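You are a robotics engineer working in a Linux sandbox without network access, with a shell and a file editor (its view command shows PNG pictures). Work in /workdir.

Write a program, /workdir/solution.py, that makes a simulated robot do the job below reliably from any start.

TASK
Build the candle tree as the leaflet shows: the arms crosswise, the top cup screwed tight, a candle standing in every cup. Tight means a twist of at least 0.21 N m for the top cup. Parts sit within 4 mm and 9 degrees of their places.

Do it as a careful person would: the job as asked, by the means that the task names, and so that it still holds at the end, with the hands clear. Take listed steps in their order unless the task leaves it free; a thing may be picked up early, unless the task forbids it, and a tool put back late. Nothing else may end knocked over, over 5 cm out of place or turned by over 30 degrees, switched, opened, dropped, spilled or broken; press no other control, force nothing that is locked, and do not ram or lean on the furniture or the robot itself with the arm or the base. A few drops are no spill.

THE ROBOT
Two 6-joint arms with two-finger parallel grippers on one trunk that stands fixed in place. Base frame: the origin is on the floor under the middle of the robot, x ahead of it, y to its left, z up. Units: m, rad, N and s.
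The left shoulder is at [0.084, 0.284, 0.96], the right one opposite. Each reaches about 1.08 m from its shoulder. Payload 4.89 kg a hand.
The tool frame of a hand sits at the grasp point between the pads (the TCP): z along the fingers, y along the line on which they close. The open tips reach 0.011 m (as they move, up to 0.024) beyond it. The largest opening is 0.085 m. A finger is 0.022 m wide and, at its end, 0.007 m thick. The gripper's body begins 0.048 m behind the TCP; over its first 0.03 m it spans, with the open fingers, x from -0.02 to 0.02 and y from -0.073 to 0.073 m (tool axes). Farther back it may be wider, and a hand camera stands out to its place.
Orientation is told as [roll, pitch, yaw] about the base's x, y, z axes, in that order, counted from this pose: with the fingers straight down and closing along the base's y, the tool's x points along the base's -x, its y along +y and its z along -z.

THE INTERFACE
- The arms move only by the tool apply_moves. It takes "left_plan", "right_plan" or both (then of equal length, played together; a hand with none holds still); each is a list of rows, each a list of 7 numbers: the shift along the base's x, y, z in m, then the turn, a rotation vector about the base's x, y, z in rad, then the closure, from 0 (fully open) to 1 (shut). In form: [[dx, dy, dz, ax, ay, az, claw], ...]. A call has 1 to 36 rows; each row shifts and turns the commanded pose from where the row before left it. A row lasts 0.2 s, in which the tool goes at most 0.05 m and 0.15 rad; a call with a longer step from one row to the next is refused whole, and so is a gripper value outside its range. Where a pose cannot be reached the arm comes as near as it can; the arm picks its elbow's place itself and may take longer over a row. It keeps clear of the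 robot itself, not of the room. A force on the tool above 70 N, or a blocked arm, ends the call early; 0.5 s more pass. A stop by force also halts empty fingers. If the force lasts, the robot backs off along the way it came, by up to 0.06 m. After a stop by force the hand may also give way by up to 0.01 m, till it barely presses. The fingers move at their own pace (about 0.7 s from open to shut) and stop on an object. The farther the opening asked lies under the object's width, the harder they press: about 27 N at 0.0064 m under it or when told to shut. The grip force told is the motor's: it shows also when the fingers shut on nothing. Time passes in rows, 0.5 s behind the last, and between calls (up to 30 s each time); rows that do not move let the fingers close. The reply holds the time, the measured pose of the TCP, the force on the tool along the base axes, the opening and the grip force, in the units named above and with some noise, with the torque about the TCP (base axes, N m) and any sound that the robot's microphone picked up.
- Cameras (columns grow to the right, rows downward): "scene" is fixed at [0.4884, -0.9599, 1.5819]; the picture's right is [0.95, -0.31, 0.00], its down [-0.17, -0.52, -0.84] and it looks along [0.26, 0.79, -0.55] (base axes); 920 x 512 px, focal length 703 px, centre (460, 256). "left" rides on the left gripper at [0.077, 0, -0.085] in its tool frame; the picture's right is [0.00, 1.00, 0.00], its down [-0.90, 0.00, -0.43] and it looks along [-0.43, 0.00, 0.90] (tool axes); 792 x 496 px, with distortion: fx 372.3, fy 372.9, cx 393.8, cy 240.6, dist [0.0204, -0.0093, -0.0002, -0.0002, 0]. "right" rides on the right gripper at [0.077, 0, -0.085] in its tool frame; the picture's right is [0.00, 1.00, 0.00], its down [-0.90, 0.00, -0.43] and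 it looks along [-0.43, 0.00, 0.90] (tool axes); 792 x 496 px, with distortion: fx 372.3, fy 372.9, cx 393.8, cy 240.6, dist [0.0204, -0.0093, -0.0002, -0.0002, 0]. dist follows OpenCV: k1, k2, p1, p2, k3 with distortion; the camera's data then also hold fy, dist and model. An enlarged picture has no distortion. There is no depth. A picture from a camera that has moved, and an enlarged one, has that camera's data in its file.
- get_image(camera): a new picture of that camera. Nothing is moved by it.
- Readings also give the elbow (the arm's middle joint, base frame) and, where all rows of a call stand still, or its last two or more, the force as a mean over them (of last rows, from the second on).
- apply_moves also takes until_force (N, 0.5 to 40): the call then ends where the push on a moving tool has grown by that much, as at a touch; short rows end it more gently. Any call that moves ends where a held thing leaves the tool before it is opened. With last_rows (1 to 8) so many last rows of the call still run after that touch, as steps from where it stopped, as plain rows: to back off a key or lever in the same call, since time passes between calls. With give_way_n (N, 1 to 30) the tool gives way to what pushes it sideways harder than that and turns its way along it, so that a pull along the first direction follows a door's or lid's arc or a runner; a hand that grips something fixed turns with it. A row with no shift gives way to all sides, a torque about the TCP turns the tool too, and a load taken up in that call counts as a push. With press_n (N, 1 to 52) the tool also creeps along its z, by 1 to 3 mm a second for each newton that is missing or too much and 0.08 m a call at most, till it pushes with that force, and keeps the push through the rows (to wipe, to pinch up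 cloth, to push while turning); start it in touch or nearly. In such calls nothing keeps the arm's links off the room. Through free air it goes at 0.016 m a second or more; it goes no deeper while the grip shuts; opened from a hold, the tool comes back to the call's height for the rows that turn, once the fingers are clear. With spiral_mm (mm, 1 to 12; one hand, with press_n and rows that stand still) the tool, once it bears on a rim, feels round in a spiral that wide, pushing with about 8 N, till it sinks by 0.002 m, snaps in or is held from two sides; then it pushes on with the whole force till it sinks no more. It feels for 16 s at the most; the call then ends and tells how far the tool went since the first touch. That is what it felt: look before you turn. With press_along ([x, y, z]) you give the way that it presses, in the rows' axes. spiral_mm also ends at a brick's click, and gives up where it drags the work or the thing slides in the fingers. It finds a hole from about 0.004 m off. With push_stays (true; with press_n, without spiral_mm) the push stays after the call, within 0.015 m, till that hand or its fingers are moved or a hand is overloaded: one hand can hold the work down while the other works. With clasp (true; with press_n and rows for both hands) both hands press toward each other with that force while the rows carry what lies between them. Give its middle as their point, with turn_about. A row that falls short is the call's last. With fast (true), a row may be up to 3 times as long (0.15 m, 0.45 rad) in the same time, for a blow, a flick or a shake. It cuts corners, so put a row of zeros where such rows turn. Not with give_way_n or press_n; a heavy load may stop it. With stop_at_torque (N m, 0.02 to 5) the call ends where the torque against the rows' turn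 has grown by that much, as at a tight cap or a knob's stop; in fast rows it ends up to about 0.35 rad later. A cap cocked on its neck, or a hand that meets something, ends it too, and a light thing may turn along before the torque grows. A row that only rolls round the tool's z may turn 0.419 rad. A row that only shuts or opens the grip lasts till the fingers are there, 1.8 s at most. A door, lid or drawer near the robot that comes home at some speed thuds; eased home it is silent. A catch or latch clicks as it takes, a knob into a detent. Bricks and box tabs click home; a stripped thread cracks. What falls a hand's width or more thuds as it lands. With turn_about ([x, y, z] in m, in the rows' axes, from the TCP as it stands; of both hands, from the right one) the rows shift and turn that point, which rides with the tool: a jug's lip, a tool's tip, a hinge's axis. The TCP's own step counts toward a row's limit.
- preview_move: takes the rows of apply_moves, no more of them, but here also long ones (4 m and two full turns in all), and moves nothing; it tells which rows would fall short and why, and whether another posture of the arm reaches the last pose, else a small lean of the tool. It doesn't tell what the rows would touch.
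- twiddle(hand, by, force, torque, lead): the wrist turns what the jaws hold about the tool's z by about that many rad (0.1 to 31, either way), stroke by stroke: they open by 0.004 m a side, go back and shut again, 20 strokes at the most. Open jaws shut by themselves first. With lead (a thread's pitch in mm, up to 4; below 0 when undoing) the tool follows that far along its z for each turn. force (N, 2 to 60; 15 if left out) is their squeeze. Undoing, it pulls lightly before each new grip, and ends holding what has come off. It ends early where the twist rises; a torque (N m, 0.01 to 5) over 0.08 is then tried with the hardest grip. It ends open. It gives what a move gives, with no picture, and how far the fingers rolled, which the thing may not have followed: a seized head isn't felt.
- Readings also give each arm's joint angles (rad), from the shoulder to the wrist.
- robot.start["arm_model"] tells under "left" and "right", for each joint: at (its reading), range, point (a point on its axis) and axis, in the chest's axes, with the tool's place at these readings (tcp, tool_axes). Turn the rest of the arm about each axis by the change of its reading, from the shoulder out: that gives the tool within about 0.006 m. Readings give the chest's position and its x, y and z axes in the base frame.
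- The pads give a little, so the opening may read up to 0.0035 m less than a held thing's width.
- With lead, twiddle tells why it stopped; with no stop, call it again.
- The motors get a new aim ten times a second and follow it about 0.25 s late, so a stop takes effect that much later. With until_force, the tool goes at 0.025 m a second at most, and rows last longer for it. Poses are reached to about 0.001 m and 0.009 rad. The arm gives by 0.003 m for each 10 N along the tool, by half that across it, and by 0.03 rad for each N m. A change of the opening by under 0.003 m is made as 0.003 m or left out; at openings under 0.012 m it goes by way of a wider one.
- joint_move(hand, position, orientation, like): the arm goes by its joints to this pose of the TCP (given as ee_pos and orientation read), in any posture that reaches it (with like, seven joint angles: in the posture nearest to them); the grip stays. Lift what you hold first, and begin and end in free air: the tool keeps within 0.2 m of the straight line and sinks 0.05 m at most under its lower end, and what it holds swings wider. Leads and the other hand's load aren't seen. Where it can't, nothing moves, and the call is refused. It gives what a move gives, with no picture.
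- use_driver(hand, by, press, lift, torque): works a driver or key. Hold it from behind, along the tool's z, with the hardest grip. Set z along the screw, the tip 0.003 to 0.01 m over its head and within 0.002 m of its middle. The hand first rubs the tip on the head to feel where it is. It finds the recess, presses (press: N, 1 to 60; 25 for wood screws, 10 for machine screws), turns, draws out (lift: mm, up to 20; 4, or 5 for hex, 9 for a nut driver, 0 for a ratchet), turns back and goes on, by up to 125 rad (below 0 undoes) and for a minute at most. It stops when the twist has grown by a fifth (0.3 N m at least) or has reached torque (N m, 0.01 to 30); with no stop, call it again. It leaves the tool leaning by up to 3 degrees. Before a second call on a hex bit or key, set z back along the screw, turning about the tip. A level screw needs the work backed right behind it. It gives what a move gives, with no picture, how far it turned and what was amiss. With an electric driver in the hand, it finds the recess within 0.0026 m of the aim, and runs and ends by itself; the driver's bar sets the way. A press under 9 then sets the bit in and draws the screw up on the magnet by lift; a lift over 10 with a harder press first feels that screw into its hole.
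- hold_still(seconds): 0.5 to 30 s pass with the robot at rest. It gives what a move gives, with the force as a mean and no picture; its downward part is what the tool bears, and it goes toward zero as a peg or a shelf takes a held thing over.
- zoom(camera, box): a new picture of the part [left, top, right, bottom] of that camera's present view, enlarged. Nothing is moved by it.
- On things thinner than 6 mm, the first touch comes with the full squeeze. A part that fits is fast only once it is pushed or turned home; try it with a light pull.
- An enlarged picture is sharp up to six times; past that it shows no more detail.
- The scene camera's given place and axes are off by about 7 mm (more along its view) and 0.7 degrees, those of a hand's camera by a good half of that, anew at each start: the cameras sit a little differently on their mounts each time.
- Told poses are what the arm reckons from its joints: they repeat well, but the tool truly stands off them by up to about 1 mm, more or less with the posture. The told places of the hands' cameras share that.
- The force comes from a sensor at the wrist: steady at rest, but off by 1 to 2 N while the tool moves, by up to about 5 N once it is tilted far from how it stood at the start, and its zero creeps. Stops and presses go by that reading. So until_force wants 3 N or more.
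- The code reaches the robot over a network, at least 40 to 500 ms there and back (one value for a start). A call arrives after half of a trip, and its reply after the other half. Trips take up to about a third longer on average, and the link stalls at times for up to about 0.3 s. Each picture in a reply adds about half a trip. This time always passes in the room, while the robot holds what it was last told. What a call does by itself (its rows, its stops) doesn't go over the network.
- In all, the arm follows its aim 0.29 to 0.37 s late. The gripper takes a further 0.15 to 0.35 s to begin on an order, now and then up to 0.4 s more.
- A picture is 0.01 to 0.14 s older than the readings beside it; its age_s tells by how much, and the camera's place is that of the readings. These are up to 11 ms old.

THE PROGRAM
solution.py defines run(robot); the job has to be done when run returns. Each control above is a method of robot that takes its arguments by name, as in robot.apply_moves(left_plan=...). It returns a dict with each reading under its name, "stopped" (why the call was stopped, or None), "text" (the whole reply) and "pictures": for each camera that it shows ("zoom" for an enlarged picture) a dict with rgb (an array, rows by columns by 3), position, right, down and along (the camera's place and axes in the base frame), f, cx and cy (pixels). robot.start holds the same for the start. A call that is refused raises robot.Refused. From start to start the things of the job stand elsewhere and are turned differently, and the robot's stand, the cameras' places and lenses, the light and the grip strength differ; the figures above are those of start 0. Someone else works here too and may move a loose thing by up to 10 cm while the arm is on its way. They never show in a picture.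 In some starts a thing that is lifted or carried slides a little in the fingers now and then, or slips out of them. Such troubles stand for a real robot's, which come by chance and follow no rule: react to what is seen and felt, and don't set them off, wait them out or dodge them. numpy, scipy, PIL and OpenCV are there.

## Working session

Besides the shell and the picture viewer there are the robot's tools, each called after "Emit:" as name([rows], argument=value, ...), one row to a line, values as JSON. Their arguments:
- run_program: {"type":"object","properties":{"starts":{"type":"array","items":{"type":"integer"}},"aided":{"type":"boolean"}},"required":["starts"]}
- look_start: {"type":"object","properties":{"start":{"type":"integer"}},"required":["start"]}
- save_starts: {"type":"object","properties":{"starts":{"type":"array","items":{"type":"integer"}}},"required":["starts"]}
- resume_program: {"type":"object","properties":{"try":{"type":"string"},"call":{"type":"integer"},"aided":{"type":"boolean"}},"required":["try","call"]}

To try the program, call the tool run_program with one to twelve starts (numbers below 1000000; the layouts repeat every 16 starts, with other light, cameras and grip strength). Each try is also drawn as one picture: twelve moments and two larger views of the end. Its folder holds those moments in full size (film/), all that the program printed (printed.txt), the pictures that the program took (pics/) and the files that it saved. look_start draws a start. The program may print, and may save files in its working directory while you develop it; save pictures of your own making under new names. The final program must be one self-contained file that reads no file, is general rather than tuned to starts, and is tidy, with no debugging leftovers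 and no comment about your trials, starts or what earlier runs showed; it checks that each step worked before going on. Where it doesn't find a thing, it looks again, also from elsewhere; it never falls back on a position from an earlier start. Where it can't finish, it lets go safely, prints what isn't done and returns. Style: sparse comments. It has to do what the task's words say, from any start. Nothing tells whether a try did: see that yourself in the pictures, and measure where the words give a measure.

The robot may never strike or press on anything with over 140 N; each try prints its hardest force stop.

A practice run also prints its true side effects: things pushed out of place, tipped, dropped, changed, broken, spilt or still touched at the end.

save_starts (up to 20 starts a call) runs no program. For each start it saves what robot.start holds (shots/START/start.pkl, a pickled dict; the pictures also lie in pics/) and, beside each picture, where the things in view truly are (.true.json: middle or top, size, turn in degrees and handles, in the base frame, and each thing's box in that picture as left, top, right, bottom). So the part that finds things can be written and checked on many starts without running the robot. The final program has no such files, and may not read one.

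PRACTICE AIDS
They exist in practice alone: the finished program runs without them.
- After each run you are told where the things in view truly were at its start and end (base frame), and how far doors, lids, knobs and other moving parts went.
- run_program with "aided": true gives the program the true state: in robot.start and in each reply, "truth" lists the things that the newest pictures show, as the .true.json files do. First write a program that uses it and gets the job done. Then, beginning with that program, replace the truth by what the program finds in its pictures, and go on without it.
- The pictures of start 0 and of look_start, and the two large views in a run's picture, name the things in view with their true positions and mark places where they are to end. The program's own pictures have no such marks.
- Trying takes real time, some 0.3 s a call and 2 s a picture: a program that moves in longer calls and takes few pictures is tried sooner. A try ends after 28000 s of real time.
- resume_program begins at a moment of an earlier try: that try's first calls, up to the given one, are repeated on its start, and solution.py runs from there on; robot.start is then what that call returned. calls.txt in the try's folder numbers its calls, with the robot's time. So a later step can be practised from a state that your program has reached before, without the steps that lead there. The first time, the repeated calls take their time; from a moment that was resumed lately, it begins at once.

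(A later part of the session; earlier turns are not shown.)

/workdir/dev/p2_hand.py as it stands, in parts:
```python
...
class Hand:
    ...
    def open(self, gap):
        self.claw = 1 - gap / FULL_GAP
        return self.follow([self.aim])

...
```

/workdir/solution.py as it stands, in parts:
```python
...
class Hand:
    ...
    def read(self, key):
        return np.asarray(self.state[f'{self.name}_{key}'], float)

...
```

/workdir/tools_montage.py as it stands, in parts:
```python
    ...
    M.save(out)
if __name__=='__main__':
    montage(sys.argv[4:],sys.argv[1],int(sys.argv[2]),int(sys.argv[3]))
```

```bash
cd /workdir && cat dev/p7_job.py
```

```text
KIT = {'leaflet': 1, 'long arm': 1, 'medium arm': 1, 'short arm': 1, 'candle': 7, 'top cup': 1, 'bead': 3}
SCAN = [(0.74, 0.46), (0.96, 0.46), (0.96, 0.12), (0.74, 0.12), (0.74, -0.38), (0.96, -0.35), (0.88, -0.06)]
NUDGES = [(0, 0, 0), (1, 0, 3), (-1, 0, -3), (0, 1, 0), (0, -1, 0)]  # mm, mm, degrees


class Job:
    def __init__(self, robot):
        self.hands = [Hand(robot, 'left'), Hand(robot, 'right')]
        self.table = Table(0.75)
        self.things = []  # all that is known, but for what a hand holds
        self.steps = leaflet_steps(0)
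        self.calibrated = self.tight = self.checked = False

    @property
    def foot(self):
        return first('foot', self.things)

    @property
    def tree(self):
        return [thing for thing in self.things if carries(self.foot, thing)]

    def undone(self):
        def done(step):
            return any(t.kind == step.kind and t.base and t.base.kind == step.on and norm((t.place - step.place)[:3, 3]) < 0.01
                       for t in self.things)
        return [step for step in self.steps if not done(step)]

    def missing(self):
        counts = {kind: count - sum(t.kind == kind for t in self.things) for kind, count in KIT.items()}
        return {kind: count for kind, count in counts.items() if count > 0}

    # Getting about

    def park(self, hand):
        if flat_distance(hand.aim, hand.home) > 0.01:
            hand.travel(hand.home, solids_of(self.things), self.table.height)

    def go(self, hand, goal):
        self.park(self.hands[hand is self.hands[0]])
        hand.travel(goal, solids_of(self.things), self.table.height)

    def first_clear(self, hand, poses, room):
        poses = np.array(poses)
        clear = np.minimum(*hand.room(poses, hand.balls, solids_of(self.things), self.table.height)) > room
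        return next(iter(poses[clear & (hand.posture(poses)[0] > 0.002)]), None)

    # Looking

    def look_at(self, hand, point, distance, roll=0.0, tilt=0):
        """A view of a point, or none if the camera can't be brought there."""
        toward = np.arctan2(*(point - hand.shoulder)[1::-1])
        poses = []
        for more_tilt, farther in itertools.product((0, 8, 16, 24, 32, 40), (0, 0.04, 0.08)):
            T = pointing([0, 0, 0], toward, (tilt + more_tilt) * DEG) @ spin(roll)
            poses.append(frame(point - apply(T @ hand.camera, (distance + farther) * Z[None])[0]) @ T)
        pose = self.first_clear(hand, [T for T in poses if T[2, 3] > self.table.height + 0.17] or poses, 0.025)
        if pose is None:
            return []
        self.go(hand, pose)
        return [hand.see()]

    def scan(self, roll):
        return [view for x, y in SCAN
                for view in self.look_at(self.hands[y < 0], np.array([x, y, self.table.height]), 0.43, roll, -10)]

    def circle_foot(self, hands):
        """Views of the foot from several sides, and enlarged ones of its rod."""
        views, zooms = [], []
        for hand, (roll, tilt) in itertools.product(hands, ((-1.6, 0), (0, 25), (1.6, 0))):
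            for view in self.look_at(hand, self.foot.T[:3, 3] + 0.08 * Z, 0.25, roll, tilt):
                views.append(view)
                zooms += [hand.zoom(view, self.foot.T[:3, 3] + 0.1 * Z)] if roll else []
        return views, zooms

    def calibrate(self, views):
        """Finds the table's height, the foot and the other things, and how the cameras sit on their mounts."""
        for hand in self.hands:
            hand.wood = np.median(np.concatenate([v.tints[v.uncovered([]) > 0][::20] for v in views if v.hand is hand]), 0)
        mounts = [Unknown(hand, 'mount', hand.mount, spread(0.004, 0.008)) for hand in self.hands]
        plan = Map(views, [], 0.005)
        height = max(np.arange(0.6, 0.9, 0.01), key=lambda h: plan.colour_scores('foot', frame(h * Z))[0].max())
        self.things = [Thing('foot', T) for T in plan.matches('foot', frame(height * Z), 1)]
        if not self.things or fit(views, [resting(self.foot, turn=0.001, height=0.02)], 0.015, shared=mounts)[0] < SEEN:
            raise Trouble('the foot is not in sight')
        self.table.height = self.foot.T[2, 3]
        self.things += find('leaflet', views, self.things, self.table)
        near, zooms = self.circle_foot(self.hands[::-1])
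        views = views + near
        shared = mounts + [Unknown(view, 'error', view.error, spread(0.0003, 0.0007)) for view in views]
        if fit(views, [resting(self.foot, turn=0.001, height=0.01)], 0.012, shared=mounts)[0] < SEEN:
            raise Trouble('the foot has moved')
        self.foot.put(frame(self.foot.T[:3, 3], rod_turn(zooms, self.foot) * Z))
        fit(views, [resting(self.foot, turn=0.001, height=0.01)], 0.003, shared=shared)
        self.table.height = self.foot.T[2, 3]
        self.find_missing(views)
        parts = [resting(t, turn=0.001 if t is self.foot else 0.1) for t in self.things if t.kind in ('foot', *HEIGHT)]
        fit(views, parts, 0.002, self.things, shared, level=0.005)
        self.table.height = self.foot.T[2, 3]
        self.table.find_edges(views, self.things)
        self.calibrated = True
        note('calibrated', self.table.height, self.table.low, self.table.high, [np.r_[h.mount[:3, 3], turn_between(np.eye(4), h.mount)] * 1000 for h in self.hands])  #dev

    def find_missing(self, views):
        for kind, count in self.missing().items():
            ways = rests(kind)
            if kind == 'candle':
                ways = [frame(RACK_FLOOR * Z)] + (ways if first('rack', self.things) else [])
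            found = find(kind, views, self.things, self.table, count, ways)
            self.things += found
            if kind == 'candle' and found and not first('rack', self.things):
                middle, (length, width), turn = cv2.minAreaRect(np.float32([t.T[:2, 3] for t in found]))
                self.things.append(Thing('rack', frame([*middle, self.table.height], (turn + 90 * (length < width)) * DEG * Z)))

    def sight_tree(self, views, reach=0.003):
        """Corrects the places of the foot and of what it bears; returns how well each was seen."""
        parts = [resting(t, reach, 0.003) if t is self.foot else resting(t, 0.0005, 0.05 if t.kind in SPAN else 0.001)
                 for t in self.tree]
        support = dict(zip(self.tree, fit(views, parts, reach, self.things)))
        note('  tree', [(t.kind, round(q, 2), (u.change[:3] * 1000).round(1).tolist(), round(u.change[5] / DEG, 1)) for (t, q), u in zip(support.items(), parts) if q])  #dev
        return support

    def find_foot(self, views):
        """Finds the foot again after it was moved; its turn is told by the long arm, or else by the rod."""
        foot, arm = self.foot, first('long arm', self.tree)
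        plan = Map(views, [t for t in self.things if t.kind in ('rack', 'leaflet')], 0.0025)
        for T in plan.matches('foot', frame(self.table.height * Z), 1):
            foot.put(frame(T[:3, 3], heading(foot.T) * Z))
        fit(views, [resting(foot, turn=0.001)], 0.01, self.things)
        near, zooms = self.circle_foot([self.hands[int(foot.T[1, 3] < 0)]])
        if arm:
            tries = foot.T @ spin(np.arange(-90, 90, 5) * DEG)
            foot.put(max(tries, key=lambda T: fit(near, [resting(Thing(arm.kind, T @ arm.place), 0.001, 0.02)], 0.004)))
            fit(near, [resting(t, 0.003, 0.1) if t is foot else resting(t, 0.0003, 0.02) for t in self.tree], 0.005, self.things)
        else:
            fit(near, [resting(foot, turn=0.001)], 0.003, self.things)
            foot.put(foot.T @ spin((rod_turn(zooms, foot) - heading(foot.T) + np.pi / 4) % (np.pi / 2) - np.pi / 4))
        if self.sight_tree(near)[foot] < SEEN:
            raise Trouble('the foot is not in sight')

    def take_stock(self, views):
        """Forgets what is no longer where it was, and looks for it."""
        support = self.sight_tree(views)
        if support[self.foot] < SEEN or support.get(first('long arm', self.tree), 1) < SEEN:
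            self.find_foot(views)
            support = self.sight_tree(views)
        loose = [t for t in self.things if t.base is None and t.kind in HEIGHT]
        if loose:
            support.update(zip(loose, fit(views, [resting(t, 0.002, 0.03) for t in loose], 0.002, self.things)))
        note('  stock', [(t.kind, round(q, 2)) for t, q in support.items()])  #dev
        self.things = [t for t in self.things if not ((t in loose or t.kind == 'candle') and support[t] < SEEN)]
        self.find_missing(views)

    def look_around(self, roll):
        views = self.scan(roll)
        if self.calibrated:
            self.take_stock(views)
        else:
            self.calibrate(views)
        if self.missing():
            self.find_missing(views + self.scan(1.2 if roll <= 0 else -1.2))
        audit_all(self)  #dev

    def sight_loose(self, hand, thing):
        unknown = resting(thing, 0.003, 0.001 if thing is self.foot else 0.05)
        support, = fit([hand.see()], [unknown], 0.003, self.things)
        note('  loose', thing.kind, round(support, 2), unknown.change[:3] * 1000, round(unknown.change[5] / DEG, 1), audit(thing))  #dev
        if support < SEEN:
            raise Trouble(f'the {thing.kind} is not where it was')

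    def sight_held(self, hand, view):
        """Measures how the part lies in the fingers."""
        unknown = Unknown(hand.held, 'place', hand.T @ frame(0.01 * Z), spread([0.001, 0.0004, 0.001], [0.004, 0.04, 0.01]))
        support, = fit([view], [unknown], 0.002, self.things)
        note('  held', hand.held.kind, round(support, 2), unknown.change[:3] * 1000, unknown.change[3:] / DEG, audit(hand.held))  #dev

    # Handling

    def take(self, transfer):
        hand, thing = transfer.hand, transfer.thing
        note('take', thing.kind, hand.name, round(transfer.score, 3), 'tilt', round(180 - lean(transfer.grip) / DEG), transfer.opening, transfer.source[:3, 3], 'relay' * (transfer.spot is not None))  #dev
        thing.put(transfer.source)
        hand.open(transfer.opening)
        self.go(hand, raised(thing.T @ inv(transfer.grip), HOVER))
        self.sight_loose(hand, thing)
        try:
            hand.settle(raised(thing.T @ inv(transfer.grip), HOVER))
            hand.slide(thing.T @ inv(transfer.grip), 0.005, until_force=6)
            self.sight_loose(hand, thing)
            if norm((hand.T - thing.T @ inv(transfer.grip))[:3, 3]) > 0.004:
                raise Trouble(f'the fingers could not get around the {thing.kind}')
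            hand.settle(thing.T @ inv(transfer.grip), 0.001)
            hand.open(0)
            if abs(hand.gap - transfer.width) > 0.004:
                raise Trouble(f'the fingers did not close on the {thing.kind}')
        except Trouble:
            hand.open(transfer.opening)
            hand.lift(HOVER)
            raise
        thing.put(thing.T, hand)
        thing.place[1, 3] = transfer.grip[1, 3]
        hand.held, hand.width = thing, hand.gap
        self.things.remove(thing)
        hand.lift(0.035)

    def lower(self, hand, goal, leeway=0.003):
        """Feels the held part down to its goal, with small nudges where it catches; tells whether it got there."""
        short, nudges = np.inf, iter(np.diff(NUDGES, axis=0) * [0.001, 0.001, DEG])
        for _ in range(12):
            hand.slide(raised(hand.aim, (goal - hand.held.T)[2, 3] - 0.003), 0.003, until_force=4)
            before, short = short, (hand.held.T - goal)[2, 3]
            note('  lower short', round(short * 1000, 1), (hand.held.T - goal)[:2, 3] * 1000)  #dev
            if short < leeway:
                return True
            if before - short < 0.0015:
                nudge, axes = next(nudges, None), frame(hand.held.T[:3, 3])
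                if nudge is None:
                    break
                hand.follow([raised(hand.aim, 0.002), axes @ frame([*nudge[:2], 0.002], nudge[2] * Z) @ inv(axes) @ hand.aim])
        return False

    def let_go(self, hand, opening, rise, T, base=None):
        thing, hand.held = hand.held, None
        thing.put(T, base)
        self.things.append(thing)
        hand.open(opening)
        hand.lift(max(rise, HOVER))
        return thing

    def set_down(self, hand, spots):
        """Stands the held part on the first of the spots that the hand can get to."""
        thing = hand.held
        for spot in spots:
            _, goal, opening = best_pose(hand, alike(spot, thing.kind), thing.place, hand.width, 0, solids_of(self.things), self.table)
            if goal is not None:
                break
        else:
            raise Trouble(f'no place to put the {thing.kind} down')
        self.go(hand, raised(goal @ inv(thing.place), 0.03))
        if thing.kind != 'foot':
            self.sight_held(hand, hand.see())
        hand.settle(raised(goal @ inv(thing.place), 0.02))
        if not self.lower(hand, goal, 0.006):
            hand.lift(0.03)
            raise Trouble(f'something is under the {thing.kind}')
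        self.sight_loose(hand, self.let_go(hand, opening, 0, goal))

    def mount(self, hand, step):
        """Brings the held part to its place on the tree."""
        thing, base = hand.held, first(step.on, self.things)
        solids = solids_of(self.things)
        goals = alike(base.T @ step.place, step.kind)
        if step.kind == 'top cup':
            goals = goals[np.abs(hand.posture(goals @ inv(thing.place))[1] + 2.3) < 0.3]
        _, goal, opening = best_pose(hand, goals, thing.place, hand.width, step.rise, solids, self.table)
        if goal is None:
            raise Trouble(f'the {step.kind} lies badly in the fingers')
        place = inv(base.T) @ goal

        def above(height):
            return raised(base.T @ place @ inv(thing.place), step.rise + height)

        for _ in range(3):
            beside = self.first_clear(hand, [above(up) @ frame(side * Y) for up in (0.008, 0.025) for side in (0.035, -0.035)], 0.006)
            views = []
            for pose in [above(0.004)] if beside is None else [beside, above(0.004)]:
                self.go(hand, pose)
                views.append(hand.see())
                self.sight_held(hand, views[-1])
                if self.sight_tree(views)[base] < SEEN:
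                    raise Trouble(f'the {base.kind} is not where it was')
            note('  base', audit(base))  #dev
            hand.settle(above(0))
            if self.lower(hand, raised(base.T @ place, THREAD * (step.kind == 'top cup'))):
                if step.kind != 'top cup' or self.engage(hand):
                    break
            hand.lift((above(0.004) - hand.T)[2, 3])
        else:
            raise Trouble(f'the {step.kind} does not go to its place')
        if step.kind == 'top cup':
            self.screw(hand, base.T @ place, base)
        else:
            self.let_go(hand, opening, step.rise, base.T @ place, base)
        support = self.sight_tree([hand.see()])[thing]
        note('  placed', round(support, 2), audit(thing))  #dev
        if support < SEEN:
            raise Trouble(f'the {step.kind} is not seen in its place')

    def engage(self, hand):
        """Turns the top cup onto its thread under a light push; tells whether it then withstands a light pull."""
        hand.follow(hand.aim @ spin(np.linspace(0.1, 4.8, 36)), press_n=6)
        hand.aim = seated = hand.T
        hand.follow([hand.aim] * 2)
        holds = hand.slide(raised(hand.aim, 0.008), 0.001, until_force=9)
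        note('  engage', holds, (hand.T - seated)[2, 3] * 1000, hand.read('force'))  #dev
        if holds:
            hand.slide(raised(hand.aim, 0.0003 * hand.read('force')[2]))
        else:
            hand.lift(0.012)
            hand.follow(hand.aim @ spin(np.linspace(-0.1, -4.8, 36)))
        return bool(holds)

    def screw(self, hand, T, foot):
        cup, hand.held = hand.held, None
        cup.put(T, foot)
        self.things.append(cup)
        for _ in range(4):
            if hand.call('twiddle', hand=hand.name, by=31, force=15, lead=1.0) or 'twist' in hand.state['text']:
                break
        hand.aim = hand.T
        hand.open(WIDTH['top cup'] + 0.012)
        unloaded = np.mean([hand.twist(0) for _ in range(4)])
        hand.open(0)
        torques = [0, 0]
        while len(torques) < 20 and min(torques[-2:]) < TIGHT:
            torques.append(hand.twist(np.clip((TIGHT - torques[-1]) / 6, 0.012, 0.04)) - unloaded)
        note('  torques', np.array(torques), unloaded)  #dev
        self.tight = min(torques[-2:]) >= TIGHT
        hand.open(WIDTH['top cup'] + 0.012)
        hand.lift(HOVER)

    # The job

    def bring(self, transfer):
        self.take(transfer)
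        self.set_down(transfer.hand, [transfer.spot])

    def site_foot(self):
        site, quarter = choose_site(self.hands, self.foot, self.things, self.table)
        note('site', (site - self.foot.T)[:2, 3], quarter, heading(self.foot.T) / DEG)  #dev
        if flat_distance(site, self.foot.T) > 0.01:
            for thing in in_the_way(site, self.things):
                self.bring(set_aside(self.hands, thing, site, self.things, self.table))
            transfer = plan(self.hands, self.foot, alike(site, 'foot'), 0, self.things, self.table)
            self.bring(dataclasses.replace(transfer, spot=site))
            self.foot.put(frame(self.foot.T[:3, 3], heading(site) * Z))
        self.steps = leaflet_steps(quarter)

    def do(self, step):
        goal = first(step.on, self.things).T @ step.place
        transfer = choose(self.hands, step.kind, goal, step.rise, self.things, self.table)
        if transfer is None:
            raise Trouble(f'no {step.kind} can be brought to its place')
        if transfer.spot is None:
            self.take(transfer)
            self.mount(transfer.hand, step)
        else:
            self.bring(transfer)

    def check(self):
        hand = self.hands[int(self.foot.T[1, 3] < 0)]
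        views = [view for roll in (-1, 1) for view in self.look_at(hand, self.foot.T[:3, 3] + 0.15 * Z, 0.33, roll, 10)]
        support = self.sight_tree(views)
        if min(q for thing, q in support.items() if thing.kind in ('candle', *SPAN)) < SEEN:
            raise Trouble('a part is not seen in its place')
        self.checked = True

    def empty_hands(self):
        for hand in self.hands:
            if hand.held:
                self.set_down(hand, itertools.islice(free_spots(self.hands, hand.held, self.things, self.table), 30))

    def work(self):
        """Does the steps; after a trouble it takes a new look and goes on, as long as that gets it further."""
        tries, left = 0, len(self.steps)
        while tries < 5:
            try:
                self.empty_hands()
                self.look_around((0, 0, 0.7, -0.7, 0)[tries])
                if len(self.tree) == 1:
                    self.site_foot()
                while self.undone():
                    self.do(self.undone()[0])
                return self.check()
            except (Trouble, self.hands[0].robot.Refused) as trouble:
                print(f'Trouble: {trouble}')
                note('TROUBLE', trouble)  #dev
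                tries, left = 1 if len(self.undone()) < left else tries + 1, min(left, len(self.undone()))

    def leave(self):
        for hand in self.hands:
            self.park(hand)


def run(robot):
    robot = Recorder(robot)  #dev
    job = Job(robot)
    job.work()
    job.leave()
    for step in job.undone():
        print(f'Not done: {step.kind} on the {step.on}')
    print('done' if job.checked and job.tight else 'not checked')
```

```bash
cd /workdir && cat dev/p8_dev.py dev/build.py dev/sub.py dev/off.py
```

```text
import os, pickle, time
np.set_printoptions(precision=3, suppress=True, linewidth=400, legacy='1.25')
LAST = {}
NAMES = {'candle tree foot': 'foot', 'birch bead': 'bead', 'beeswax candle': 'candle'}
LOG = []
T0 = time.time()


def note(*a):
    if not LOG: LOG.append(open(os.environ.get('DEVLOG', 'log.txt'), 'w'))
    print(*a, file=LOG[0], flush=True)


def trace(*a): pass


def audit(thing):
    tr = [t for t in LAST.get('truth') or [] if NAMES.get(t['name'], t['name']) == thing.kind]
    if not tr: return ''
    c = (thing.T @ np.r_[0, 0, {'foot': 0.0825, 'bead': 0.014, 'candle': 0.042, 'top cup': 0.0175}.get(thing.kind, 0.0135), 1])[:3]
    t = min(tr, key=lambda t: norm(c - t['centre']))
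    period = 90 if thing.kind == 'foot' else 180
    yaw = f" yaw {(heading(thing.T) / DEG - t['yaw'] + period / 2) % period - period / 2:.1f}" if thing.kind in (*SPAN, 'foot') else ''
    return f"[err {np.round((c - t['centre']) * 1000, 1)}{yaw} lean {lean(thing.T) / DEG:.1f} true {t['tilt']}]"


def audit_all(job):
    note('things', [(t.kind, t.T[:3, 3].round(3).tolist(), round(heading(t.T) / DEG), round(lean(t.T) / DEG)) for t in job.things], 'missing', job.missing())


class Recorder:
    def __init__(self, robot):
        self.robot, self.start, self.Refused = robot, robot.start, robot.Refused
        self.n, self.file = 0, None
        if not os.environ.get('DEVLOG'):
            self.file = open('replies.pkl', 'wb')
            self.keep(robot.start)

    def keep(self, r):
        if self.file:
            pickle.dump({**r, 'pictures': {k: {a: b for a, b in p.items() if a != 'rgb'} for k, p in (r.get('pictures') or {}).items()}}, self.file)
            self.file.flush()

    def __getattr__(self, control):
        def call(**o):
            self.n += 1
            r = getattr(self.robot, control)(**o)
            self.keep(r)
            if r.get('pictures') and r.get('truth') is not None: LAST['truth'] = r['truth']
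            h = 'left' if 'left_plan' in o or 'left' in (o.get('hand'), o.get('camera')) else 'right'
            extra = [l[:200] for l in r['text'].split('\n') if not l.startswith(('time', 'left', 'right', 'chest'))] if not r.get('pictures') else []
            opt = {k: v for k, v in o.items() if not k.endswith('_plan') and k not in ('hand', 'camera')}
            g = lambda k: np.array(r.get(f'{h}_{k}', 0))
            if r.get('pictures'): note(f"      #{self.n} {control} {o['camera']} wall {time.time() - T0:.0f} cpu {time.process_time():.0f}")
            else: note(f"      #{self.n} t={r.get('time')} {h[0]} {control[:5]} n={len(o.get(h + '_plan', []))} {opt or ''} p={g('ee_pos')} F={g('force')} M={g('ft_torque')} gap={g('finger_gap')} {extra or ''}")
            return r
        return call
import glob, re, sys
final = 'final' in sys.argv
text = ''.join(open(f).read() for f in sorted(glob.glob('/workdir/dev/p[1-8]_*.py')) if not (final and 'p8' in f))
if final:
    text = ''.join(l for l in text.splitlines(True) if not l.rstrip().endswith('#dev'))
compile(text, 'solution.py', 'exec')
open('/workdir/solution.py', 'w').write(text)
print(len(text.splitlines()), 'lines')
def sub(path, pairs):
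    path = '/workdir/dev/' + path
    s = open(path).read()
    for a, b in pairs:
        assert s.count(a) >= 1, (path, a)
        s = s.replace(a, b)
    open(path, 'w').write(s)
def between(path, a, b, new):
    path = '/workdir/dev/' + path
    s = open(path).read()
    i = s.index(a); j = s.index(b, i) if b else len(s)
    open(path, 'w').write(s[:i] + new + s[j:])
import sys; sys.path.insert(0, '/workdir/dev')
from load import *
import time
np.set_printoptions(precision=3, suppress=True, linewidth=170)
for f in ('p1_geometry', 'p2_hand', 'p3_sight', 'p4_fit', 'p5_find', 'p6_plan'):
    if os.path.exists(f'/workdir/dev/{f}.py'): exec(compile(open(f'/workdir/dev/{f}.py').read(), f, 'exec'))
def note(*a): print(*a)
CAMX = frame([0.077, 0, -0.085]); CAMX[:3, :3] = np.transpose([[0, 1, 0], unit(np.array([-0.9, 0, -0.43])), unit(np.array([-0.43, 0, 0.9]))])
class Fake:
    def __init__(s, name): s.name, s.mount, s.gap, s.held = name, np.eye(4), 0.085, None
def view(path, hand, gap=0.085):
    p = pic(path); T = frame(p['position']); T[:3, :3] = np.transpose([p['right'], p['down'], p['along']])
    hand.T, hand.gap = T @ np.linalg.inv(CAMX), gap
    v = View(p, hand); v.path = path
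    return v
def things_of(s):
    names = {'candle tree foot': 'foot', 'birch bead': 'bead', 'beeswax candle': 'candle'}
    out = []
    for t in truth(s):
        k = names.get(t['name'], t['name'])
        if k in EDGES and k != 'leaflet': out.append(Thing(k, frame([*t['centre'][:2], t['foot_top_z'][0]], t['yaw'] * DEG * Z)))
    return out
def survey(s, run='011'):
    hands = {n: Fake(n) for n in ('left', 'right')}
    views = [view(f, hands[n]) for n in hands for f in sorted(glob.glob(f'/workdir/runs/{run}_start{s}/pics/*_{n}.png'))[1:]]
    for h in hands.values(): h.wood = np.median(np.concatenate([v.tints[v.uncovered([]) > 0][::20] for v in [v for v in views if v.hand is h][:3]]), 0)
    return hands, views
def overlay(v, things, scale=2, box=None):
    im = cv2.resize(np.clip(v.rgb, 0, 255).astype(np.uint8)[..., ::-1], None, fx=scale, fy=scale, interpolation=cv2.INTER_CUBIC)
    for t in things:
        if t.kind not in EDGES: continue
        e = v.edges(t.kind, t.T, solids_of([o for o in things if o is not t]), 0.001)
        if e:
            for u in (v.project(e[0]) + 0.5) * scale - 0.5: cv2.circle(im, tuple(np.round(u * 8).astype(int)), 8, (0, 255, 0), -1, cv2.LINE_AA, 3)
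    if box is not None: im = im[int(box[1] * scale):int(box[3] * scale), int(box[0] * scale):int(box[2] * scale)]
    return im
def crop(v, things, t, size=0.05, out=400):
    c = v.project(t.middle[None])[0]; r = size * v.focal[0] / ((t.middle - v.eye) @ v.T[:3, 2]); sc = out / (2 * r)
    M = np.array([[sc, 0, out / 2 - sc * c[0]], [0, sc, out / 2 - sc * c[1]]])
    im = cv2.warpAffine(np.clip(v.rgb, 0, 255).astype(np.uint8)[..., ::-1], M, (out, out), flags=cv2.INTER_CUBIC)
    e = v.edges(t.kind, t.T, solids_of([o for o in things if o is not t]), 0.001)
    if e:
        for u in v.project(e[0]) * sc + M[:, 2]: cv2.circle(im, tuple(np.round(u * 8).astype(int)), 9, (0, 255, 0), -1, cv2.LINE_AA, 3)
    return im
def sheet(ims, cols, path='/tmp/m.png'):
    ims = list(ims); ims += [np.zeros_like(ims[0])] * (-len(ims) % cols)
    cv2.imwrite(path, np.vstack([np.hstack(ims[i:i + cols]) for i in range(0, len(ims), cols)]))
def mounts(hands): return [Unknown(h, 'mount', h.mount, spread(0.004, 0.008)) for h in hands.values()]
def errors(views): return [Unknown(v, 'error', v.error, spread(0.0003, 0.0007)) for v in views]
def calibrated(s):
    m, e, Ts = pickle.load(open('/tmp/cal.pkl', 'rb'))[s]
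    hands, views = survey(s); things = things_of(s)
    for n in hands: hands[n].mount = m[n]
    for v, x in zip(views, e): v.error = x
    for t, T in zip(things, Ts): t.place = T
    return hands, views, things
class Still:
    def __init__(s, start): s.start = start
def world(s):
    start = pickle.load(open(f'/workdir/shots/{s % 16}/start.pkl', 'rb'))
    hands = [Hand(Still(start), n) for n in ('left', 'right')]
    things = things_of(s)
    f = f'/workdir/runs/011_start{s % 16}/truth.json'
    for t in [t for t in (json.load(open(f)) if os.path.exists(f) else []) if t['name'] == 'leaflet'][:1]:
        things.append(Thing('leaflet', frame([*t['centre'][:2], t['foot_top_z'][0]], t['yaw'] * DEG * Z) @ frame([0, -0.0965, 0])))
    middle, (a, b), angle = cv2.minAreaRect(np.float32([t.T[:2, 3] for t in things if t.kind == 'candle']))
    things.append(Thing('rack', frame([*middle, 0.74], (angle + 90 * (a < b)) * DEG * Z)))
    return hands, things
TRACE = []
def trace(kind, r): TRACE.append('--' if r is None else f"{r.hand.name[0]}{r.score * 1000:.0f}/{180 - lean(r.grip) / DEG:.0f}{'n' * bool(r.width == 0.022)}{'R' * (r.spot is not None)}")
def table_of(s):
    t = Table(0.74); t.low = np.array([min(x.T[0, 3] for x in things_of(s)) - 0.06, -0.5]); t.low[0] = min(t.low[0], 0.64); t.high[1] = 0.65; return t
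```

```bash
cd /workdir && for s in 16 21 29 17; do echo == $s; ls runs/014_start$s; cat runs/014_start$s/printed.txt | head -20; tail -3 runs/014_start$s/log.txt | cut -c1-250; tail -3 runs/014_start$s/calls.txt | cut -c1-200; done; cat dev/load.py; df -h /workdir | tail -1
```

```text
== 16
calls.txt
film
film.png
log.txt
pics
printed.txt
replies.pkl
solution.py
      #32 get_image left wall 86 cpu 4
      settled by [-0.537  0.18   0.122]
      #33 zoom left wall 87 cpu 4
31 71.5 s apply_moves
32 71.7 s get_image
33 71.9 s zoom
== 21
calls.txt
film
film.png
log.txt
pics
printed.txt
replies.pkl
solution.py
      #32 get_image left wall 74 cpu 3
      settled by [ 0.461  0.069 -0.204]
      #33 zoom left wall 75 cpu 3
31 73.2 s apply_moves
32 73.3 s get_image
33 73.6 s zoom
== 29
calls.txt
film
film.png
log.txt
pics
printed.txt
replies.pkl
solution.py
      #32 get_image left wall 77 cpu 4
      settled by [-1.015  0.614  0.199]
      #33 zoom left wall 78 cpu 4
31 69.5 s apply_moves
32 69.6 s get_image
33 69.8 s zoom
== 17
calls.txt
film
film.png
log.txt
pics
printed.txt
replies.pkl
solution.py
Trouble: the medium arm is not where it was
Trouble: the long arm is not where it was
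done
      settled by [-0.012  0.255 -0.67 ]
  tree [('foot', 0.71, [-0.1, 0.2, -0.4], 0.0), ('bead', 0.59, [0.1, 0.1, -0.1], -0.0), ('long arm', 0.6, [-0.2, -0.3, -0.0], -0.1), ('bead', 0.6, [0.2, 0.4, -0.1], -0.0), ('medium arm', 0.63, [-0.1, -0.1, 0.2], 0.3), ('bead', 0.64, [-0.1, 0.1, -0.1]
      #424 t=1023.3 l apply n=17  p=[0.42  0.419 1.05 ] F=[ 0.1 -0.1 -0.5] M=[-0.01  0.03 -0.02] gap=0.0403 
422 1018.3 s apply_moves
423 1018.4 s get_image
424 1023.3 s apply_moves
import glob, json, os, pickle, sys
import numpy as np, cv2
def pic(path):
    d = json.load(open(path[:-4] + '.json'))
    d['rgb'] = cv2.imread(path)[..., ::-1].copy()
    return d
def truth(s):
    out = {}
    fs = glob.glob(f'/workdir/shots/{s % 16}/pics/*.true.json')
    for f in fs:
        j = json.load(open(f))
        for t in (j if isinstance(j, list) else j.get('things', j)):
            out[t['name'], tuple(t['centre'])] = t
    return list(out.values())
/dev/vda        252G  2.5G   79G   4% /
```

```bash
cd /workdir && ls runs/014_start16/pics | head -50; python - <<'E'
import pickle
f=open('runs/014_start16/replies.pkl','rb')
i=0
while True:
    try: r=pickle.load(f)
    except EOFError: break
    if i in (0,1,2,33): print(i, list(r.keys()), {k:list(v.keys()) for k,v in r['pictures'].items()})
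    i+=1
print(i)
E
```

```text
000_left.json
000_left.png
000_right.json
000_right.png
000_scene.json
000_scene.png
004_left.json
004_left.png
006_left.json
006_left.png
009_left.json
009_left.png
011_left.json
011_left.png
015_right.json
015_right.png
018_right.json
018_right.png
020_right.json
020_right.png
023_right.json
023_right.png
024_zoom.json
024_zoom.png
027_right.json
027_right.png
030_right.json
030_right.png
031_zoom.json
031_zoom.png
036_left.json
036_left.png
037_zoom.json
037_zoom.png
040_left.json
040_left.png
043_left.json
043_left.png
044_zoom.json
044_zoom.png
0 ['stopped', 'text', 'time', 'left_ee_pos', 'left_orientation', 'left_force', 'left_ft_torque', 'left_finger_gap', 'left_grip_force', 'left_joint angles', 'left_elbow', 'right_ee_pos', 'right_orientation', 'right_force', 'right_ft_torque', 'right_finger_gap', 'right_grip_force', 'right_joint angles', 'right_elbow', 'chest position', 'chest axes', 'truth', 'pictures', 'arm_model'] {'scene': ['position', 'right', 'down', 'along', 'f', 'cx', 'cy', 'age_s'], 'right': ['position', 'right', 'down', 'along', 'f', 'cx', 'cy', 'fy', 'dist', 'model', 'age_s'], 'left': ['position', 'right', 'down', 'along', 'f', 'cx', 'cy', 'fy', 'dist', 'model', 'age_s']}
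1 ['stopped', 'text', 'time', 'left_ee_pos', 'left_orientation', 'left_force', 'left_mean force', 'left_ft_torque', 'left_finger_gap', 'left_grip_force', 'left_joint angles', 'left_elbow', 'right_ee_pos', 'right_orientation', 'right_force', 'right_mean force', 'right_ft_torque', 'right_finger_gap', 'right_grip_force', 'right_joint angles', 'right_elbow', "right joints allow a turn about the tool's z of", 'chest position', 'chest axes', 'truth', 'pictures'] {}
2 ['stopped', 'text', 'time', 'left_ee_pos', 'left_orientation', 'left_force', 'left_mean force', 'left_ft_torque', 'left_finger_gap', 'left_grip_force', 'left_joint angles', 'left_elbow', 'right_ee_pos', 'right_orientation', 'right_force', 'right_mean force', 'right_ft_torque', 'right_finger_gap', 'right_grip_force', 'right_joint angles', 'right_elbow', "left joints allow a turn about the tool's z of", 'chest position', 'chest axes', 'truth', 'pictures'] {}
33 ['stopped', 'text', '3.01 times; it has an f, cx and cy of its own', 'truth', 'pictures'] {'zoom': ['position', 'right', 'down', 'along', 'f', 'cx', 'cy', 'age_s']}
34
```

```bash
cd /workdir && cat > dev/replay.py <<'E'
import glob, json, os, pickle, sys, resource, time
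import numpy as np, cv2
class End(BaseException): pass
def replies(run):
    f = open(f'{run}/replies.pkl', 'rb'); out = []
    while True:
        try: out.append(pickle.load(f))
        except EOFError: break
    files = iter([p for p in sorted(glob.glob(f'{run}/pics/*.png'), key=lambda p: int(os.path.basename(p).split('_')[0])) if not os.path.basename(p).startswith('000')])
    for i, r in enumerate(out):
        for k, p in r['pictures'].items():
            p['path'] = f'{run}/pics/000_{k}.png' if i == 0 else next(files)
            assert p['path'].endswith(k + '.png'), (i, k, p['path'])
    return out
def filled(r):
    return {**r, 'pictures': {k: {**p, 'rgb': cv2.imread(p['path'])[..., ::-1].copy()} for k, p in r['pictures'].items()}}
class Replay:
    class Refused(Exception): pass
    def __init__(s, run, stop=10 ** 9):
        s.all, s.n, s.stop = replies(run), 0, stop
        s.names = [l.split()[-1] for l in open(f'{run}/calls.txt') if l[0].isdigit()]
        s.start = filled(s.all[0])
    def __getattr__(s, control):
        def call(**o):
            s.n += 1
            if s.n >= min(len(s.all), s.stop + 1) or s.names[s.n - 1] != control: raise End(s.n, control)
            return filled(s.all[s.n])
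        return call
def module(path=None):
    os.environ.setdefault('DEVLOG', '/tmp/replay.log')
    g = {}
    if path: exec(compile(open(path).read(), path, 'exec'), g)
    else:
        for f in sorted(glob.glob('/workdir/dev/p[1-8]_*.py')): exec(compile(open(f).read(), f, 'exec'), g)
    return g
def peak(): return resource.getrusage(resource.RUSAGE_SELF).ru_maxrss // 1024
if __name__ == '__main__':
    run = sys.argv[1]
    g = module(f'{run}/solution.py' if 'old' in sys.argv else None)
    print('imports', peak())
    try: g['run'](Replay(run, int(sys.argv[2])))
    except End as e: print('end', e)
    print('peak MB', peak(), 'cpu', time.process_time())
E
python dev/replay.py runs/014_start17 33 old; python dev/replay.py runs/014_start17 1000 old; python dev/replay.py runs/014_start16 1000 old; grep -v "^      " /tmp/replay.log
```

```text
imports 77
end (34, 'apply_moves')
peak MB 589 cpu 41.285485485
imports 78
Trouble: the medium arm is not where it was
Trouble: the long arm is not where it was
done
peak MB 588 cpu 69.461100983
imports 78
end (34, 'apply_moves')
peak MB 573 cpu 38.966373587
find leaflet [(0.67, array([1.166, 0.016, 0.851]), 0), (0.63, array([1.166, 0.064, 0.851]), 0)]
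find long arm [(0.8, array([0.744, 0.399, 0.746]), 0), (0.48, array([0.746, 0.381, 0.746]), 0)]
find medium arm [(0.76, array([0.933, 0.534, 0.747]), 0), (0.53, array([0.924, 0.54 , 0.755]), 90)]
find short arm [(0.73, array([0.937, 0.238, 0.746]), 0), (0.49, array([0.936, 0.237, 0.761]), 180)]
find candle [(0.59, array([ 0.909, -0.275,  0.785]), 0), (0.58, array([ 0.853, -0.191,  0.785]), 0), (0.56, array([ 0.853, -0.303,  0.785]), 0)]
find top cup [(0.74, array([ 0.895, -0.027,  0.758]), 0), (0.63, array([ 0.895, -0.028,  0.758]), 180)]
find bead [(0.74, array([0.847, 0.333, 0.754]), 0), (0.72, array([1.031, 0.481, 0.754]), 0), (0.64, array([0.996, 0.039, 0.755]), 90)]
calibrated 0.7403125601425188 [ 0.635 -0.525] [1.3  0.67] [array([ 0.301,  0.823,  3.693,  0.711,  1.06 , -1.998]), array([-1.844,  0.872, -0.063, -4.128, -6.759, -1.179])]
things [('foot', [0.771, 0.026, 0.74], 88, 0), ('leaflet', [1.053, 0.017, 0.74], -90, 0), ('long arm', [0.744, 0.399, 0.741], 96, 0), ('medium arm', [0.933, 0.534, 0.741], 61, 0), ('short arm', [0.937, 0.238, 0.741], 30, 0), ('candle', [0.853, -0.135, 0.747], 1, 0), ('candle', [0.909, -0.163, 0.747], 0, 0), ('candle', [0.853, -0.247, 0.746], 0, 0), ('candle', [0.909, -0.219, 0.747], 0, 0), ('candle', [0.909, -0.275, 0.746], 0, 0), ('candle', [0.853, -0.191, 0.747], 0, 0), ('candle', [0.853, -0.303, 0.747], 0, 0), ('rack', [0.881, -0.219, 0.74], 90, 0), ('top cup', [0.895, -0.027, 0.741], 0, 0), ('bead', [0.997, 0.039, 0.741], 0, 0), ('bead', [0.847, 0.333, 0.741], 0, 0), ('bead', [1.031, 0.481, 0.741], 0, 0)] missing {}
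site [0. 0.] 0 88.00953861309023
take bead left 0.041 tilt 42 0.052000000000000005 [0.997 0.039 0.741] 
```

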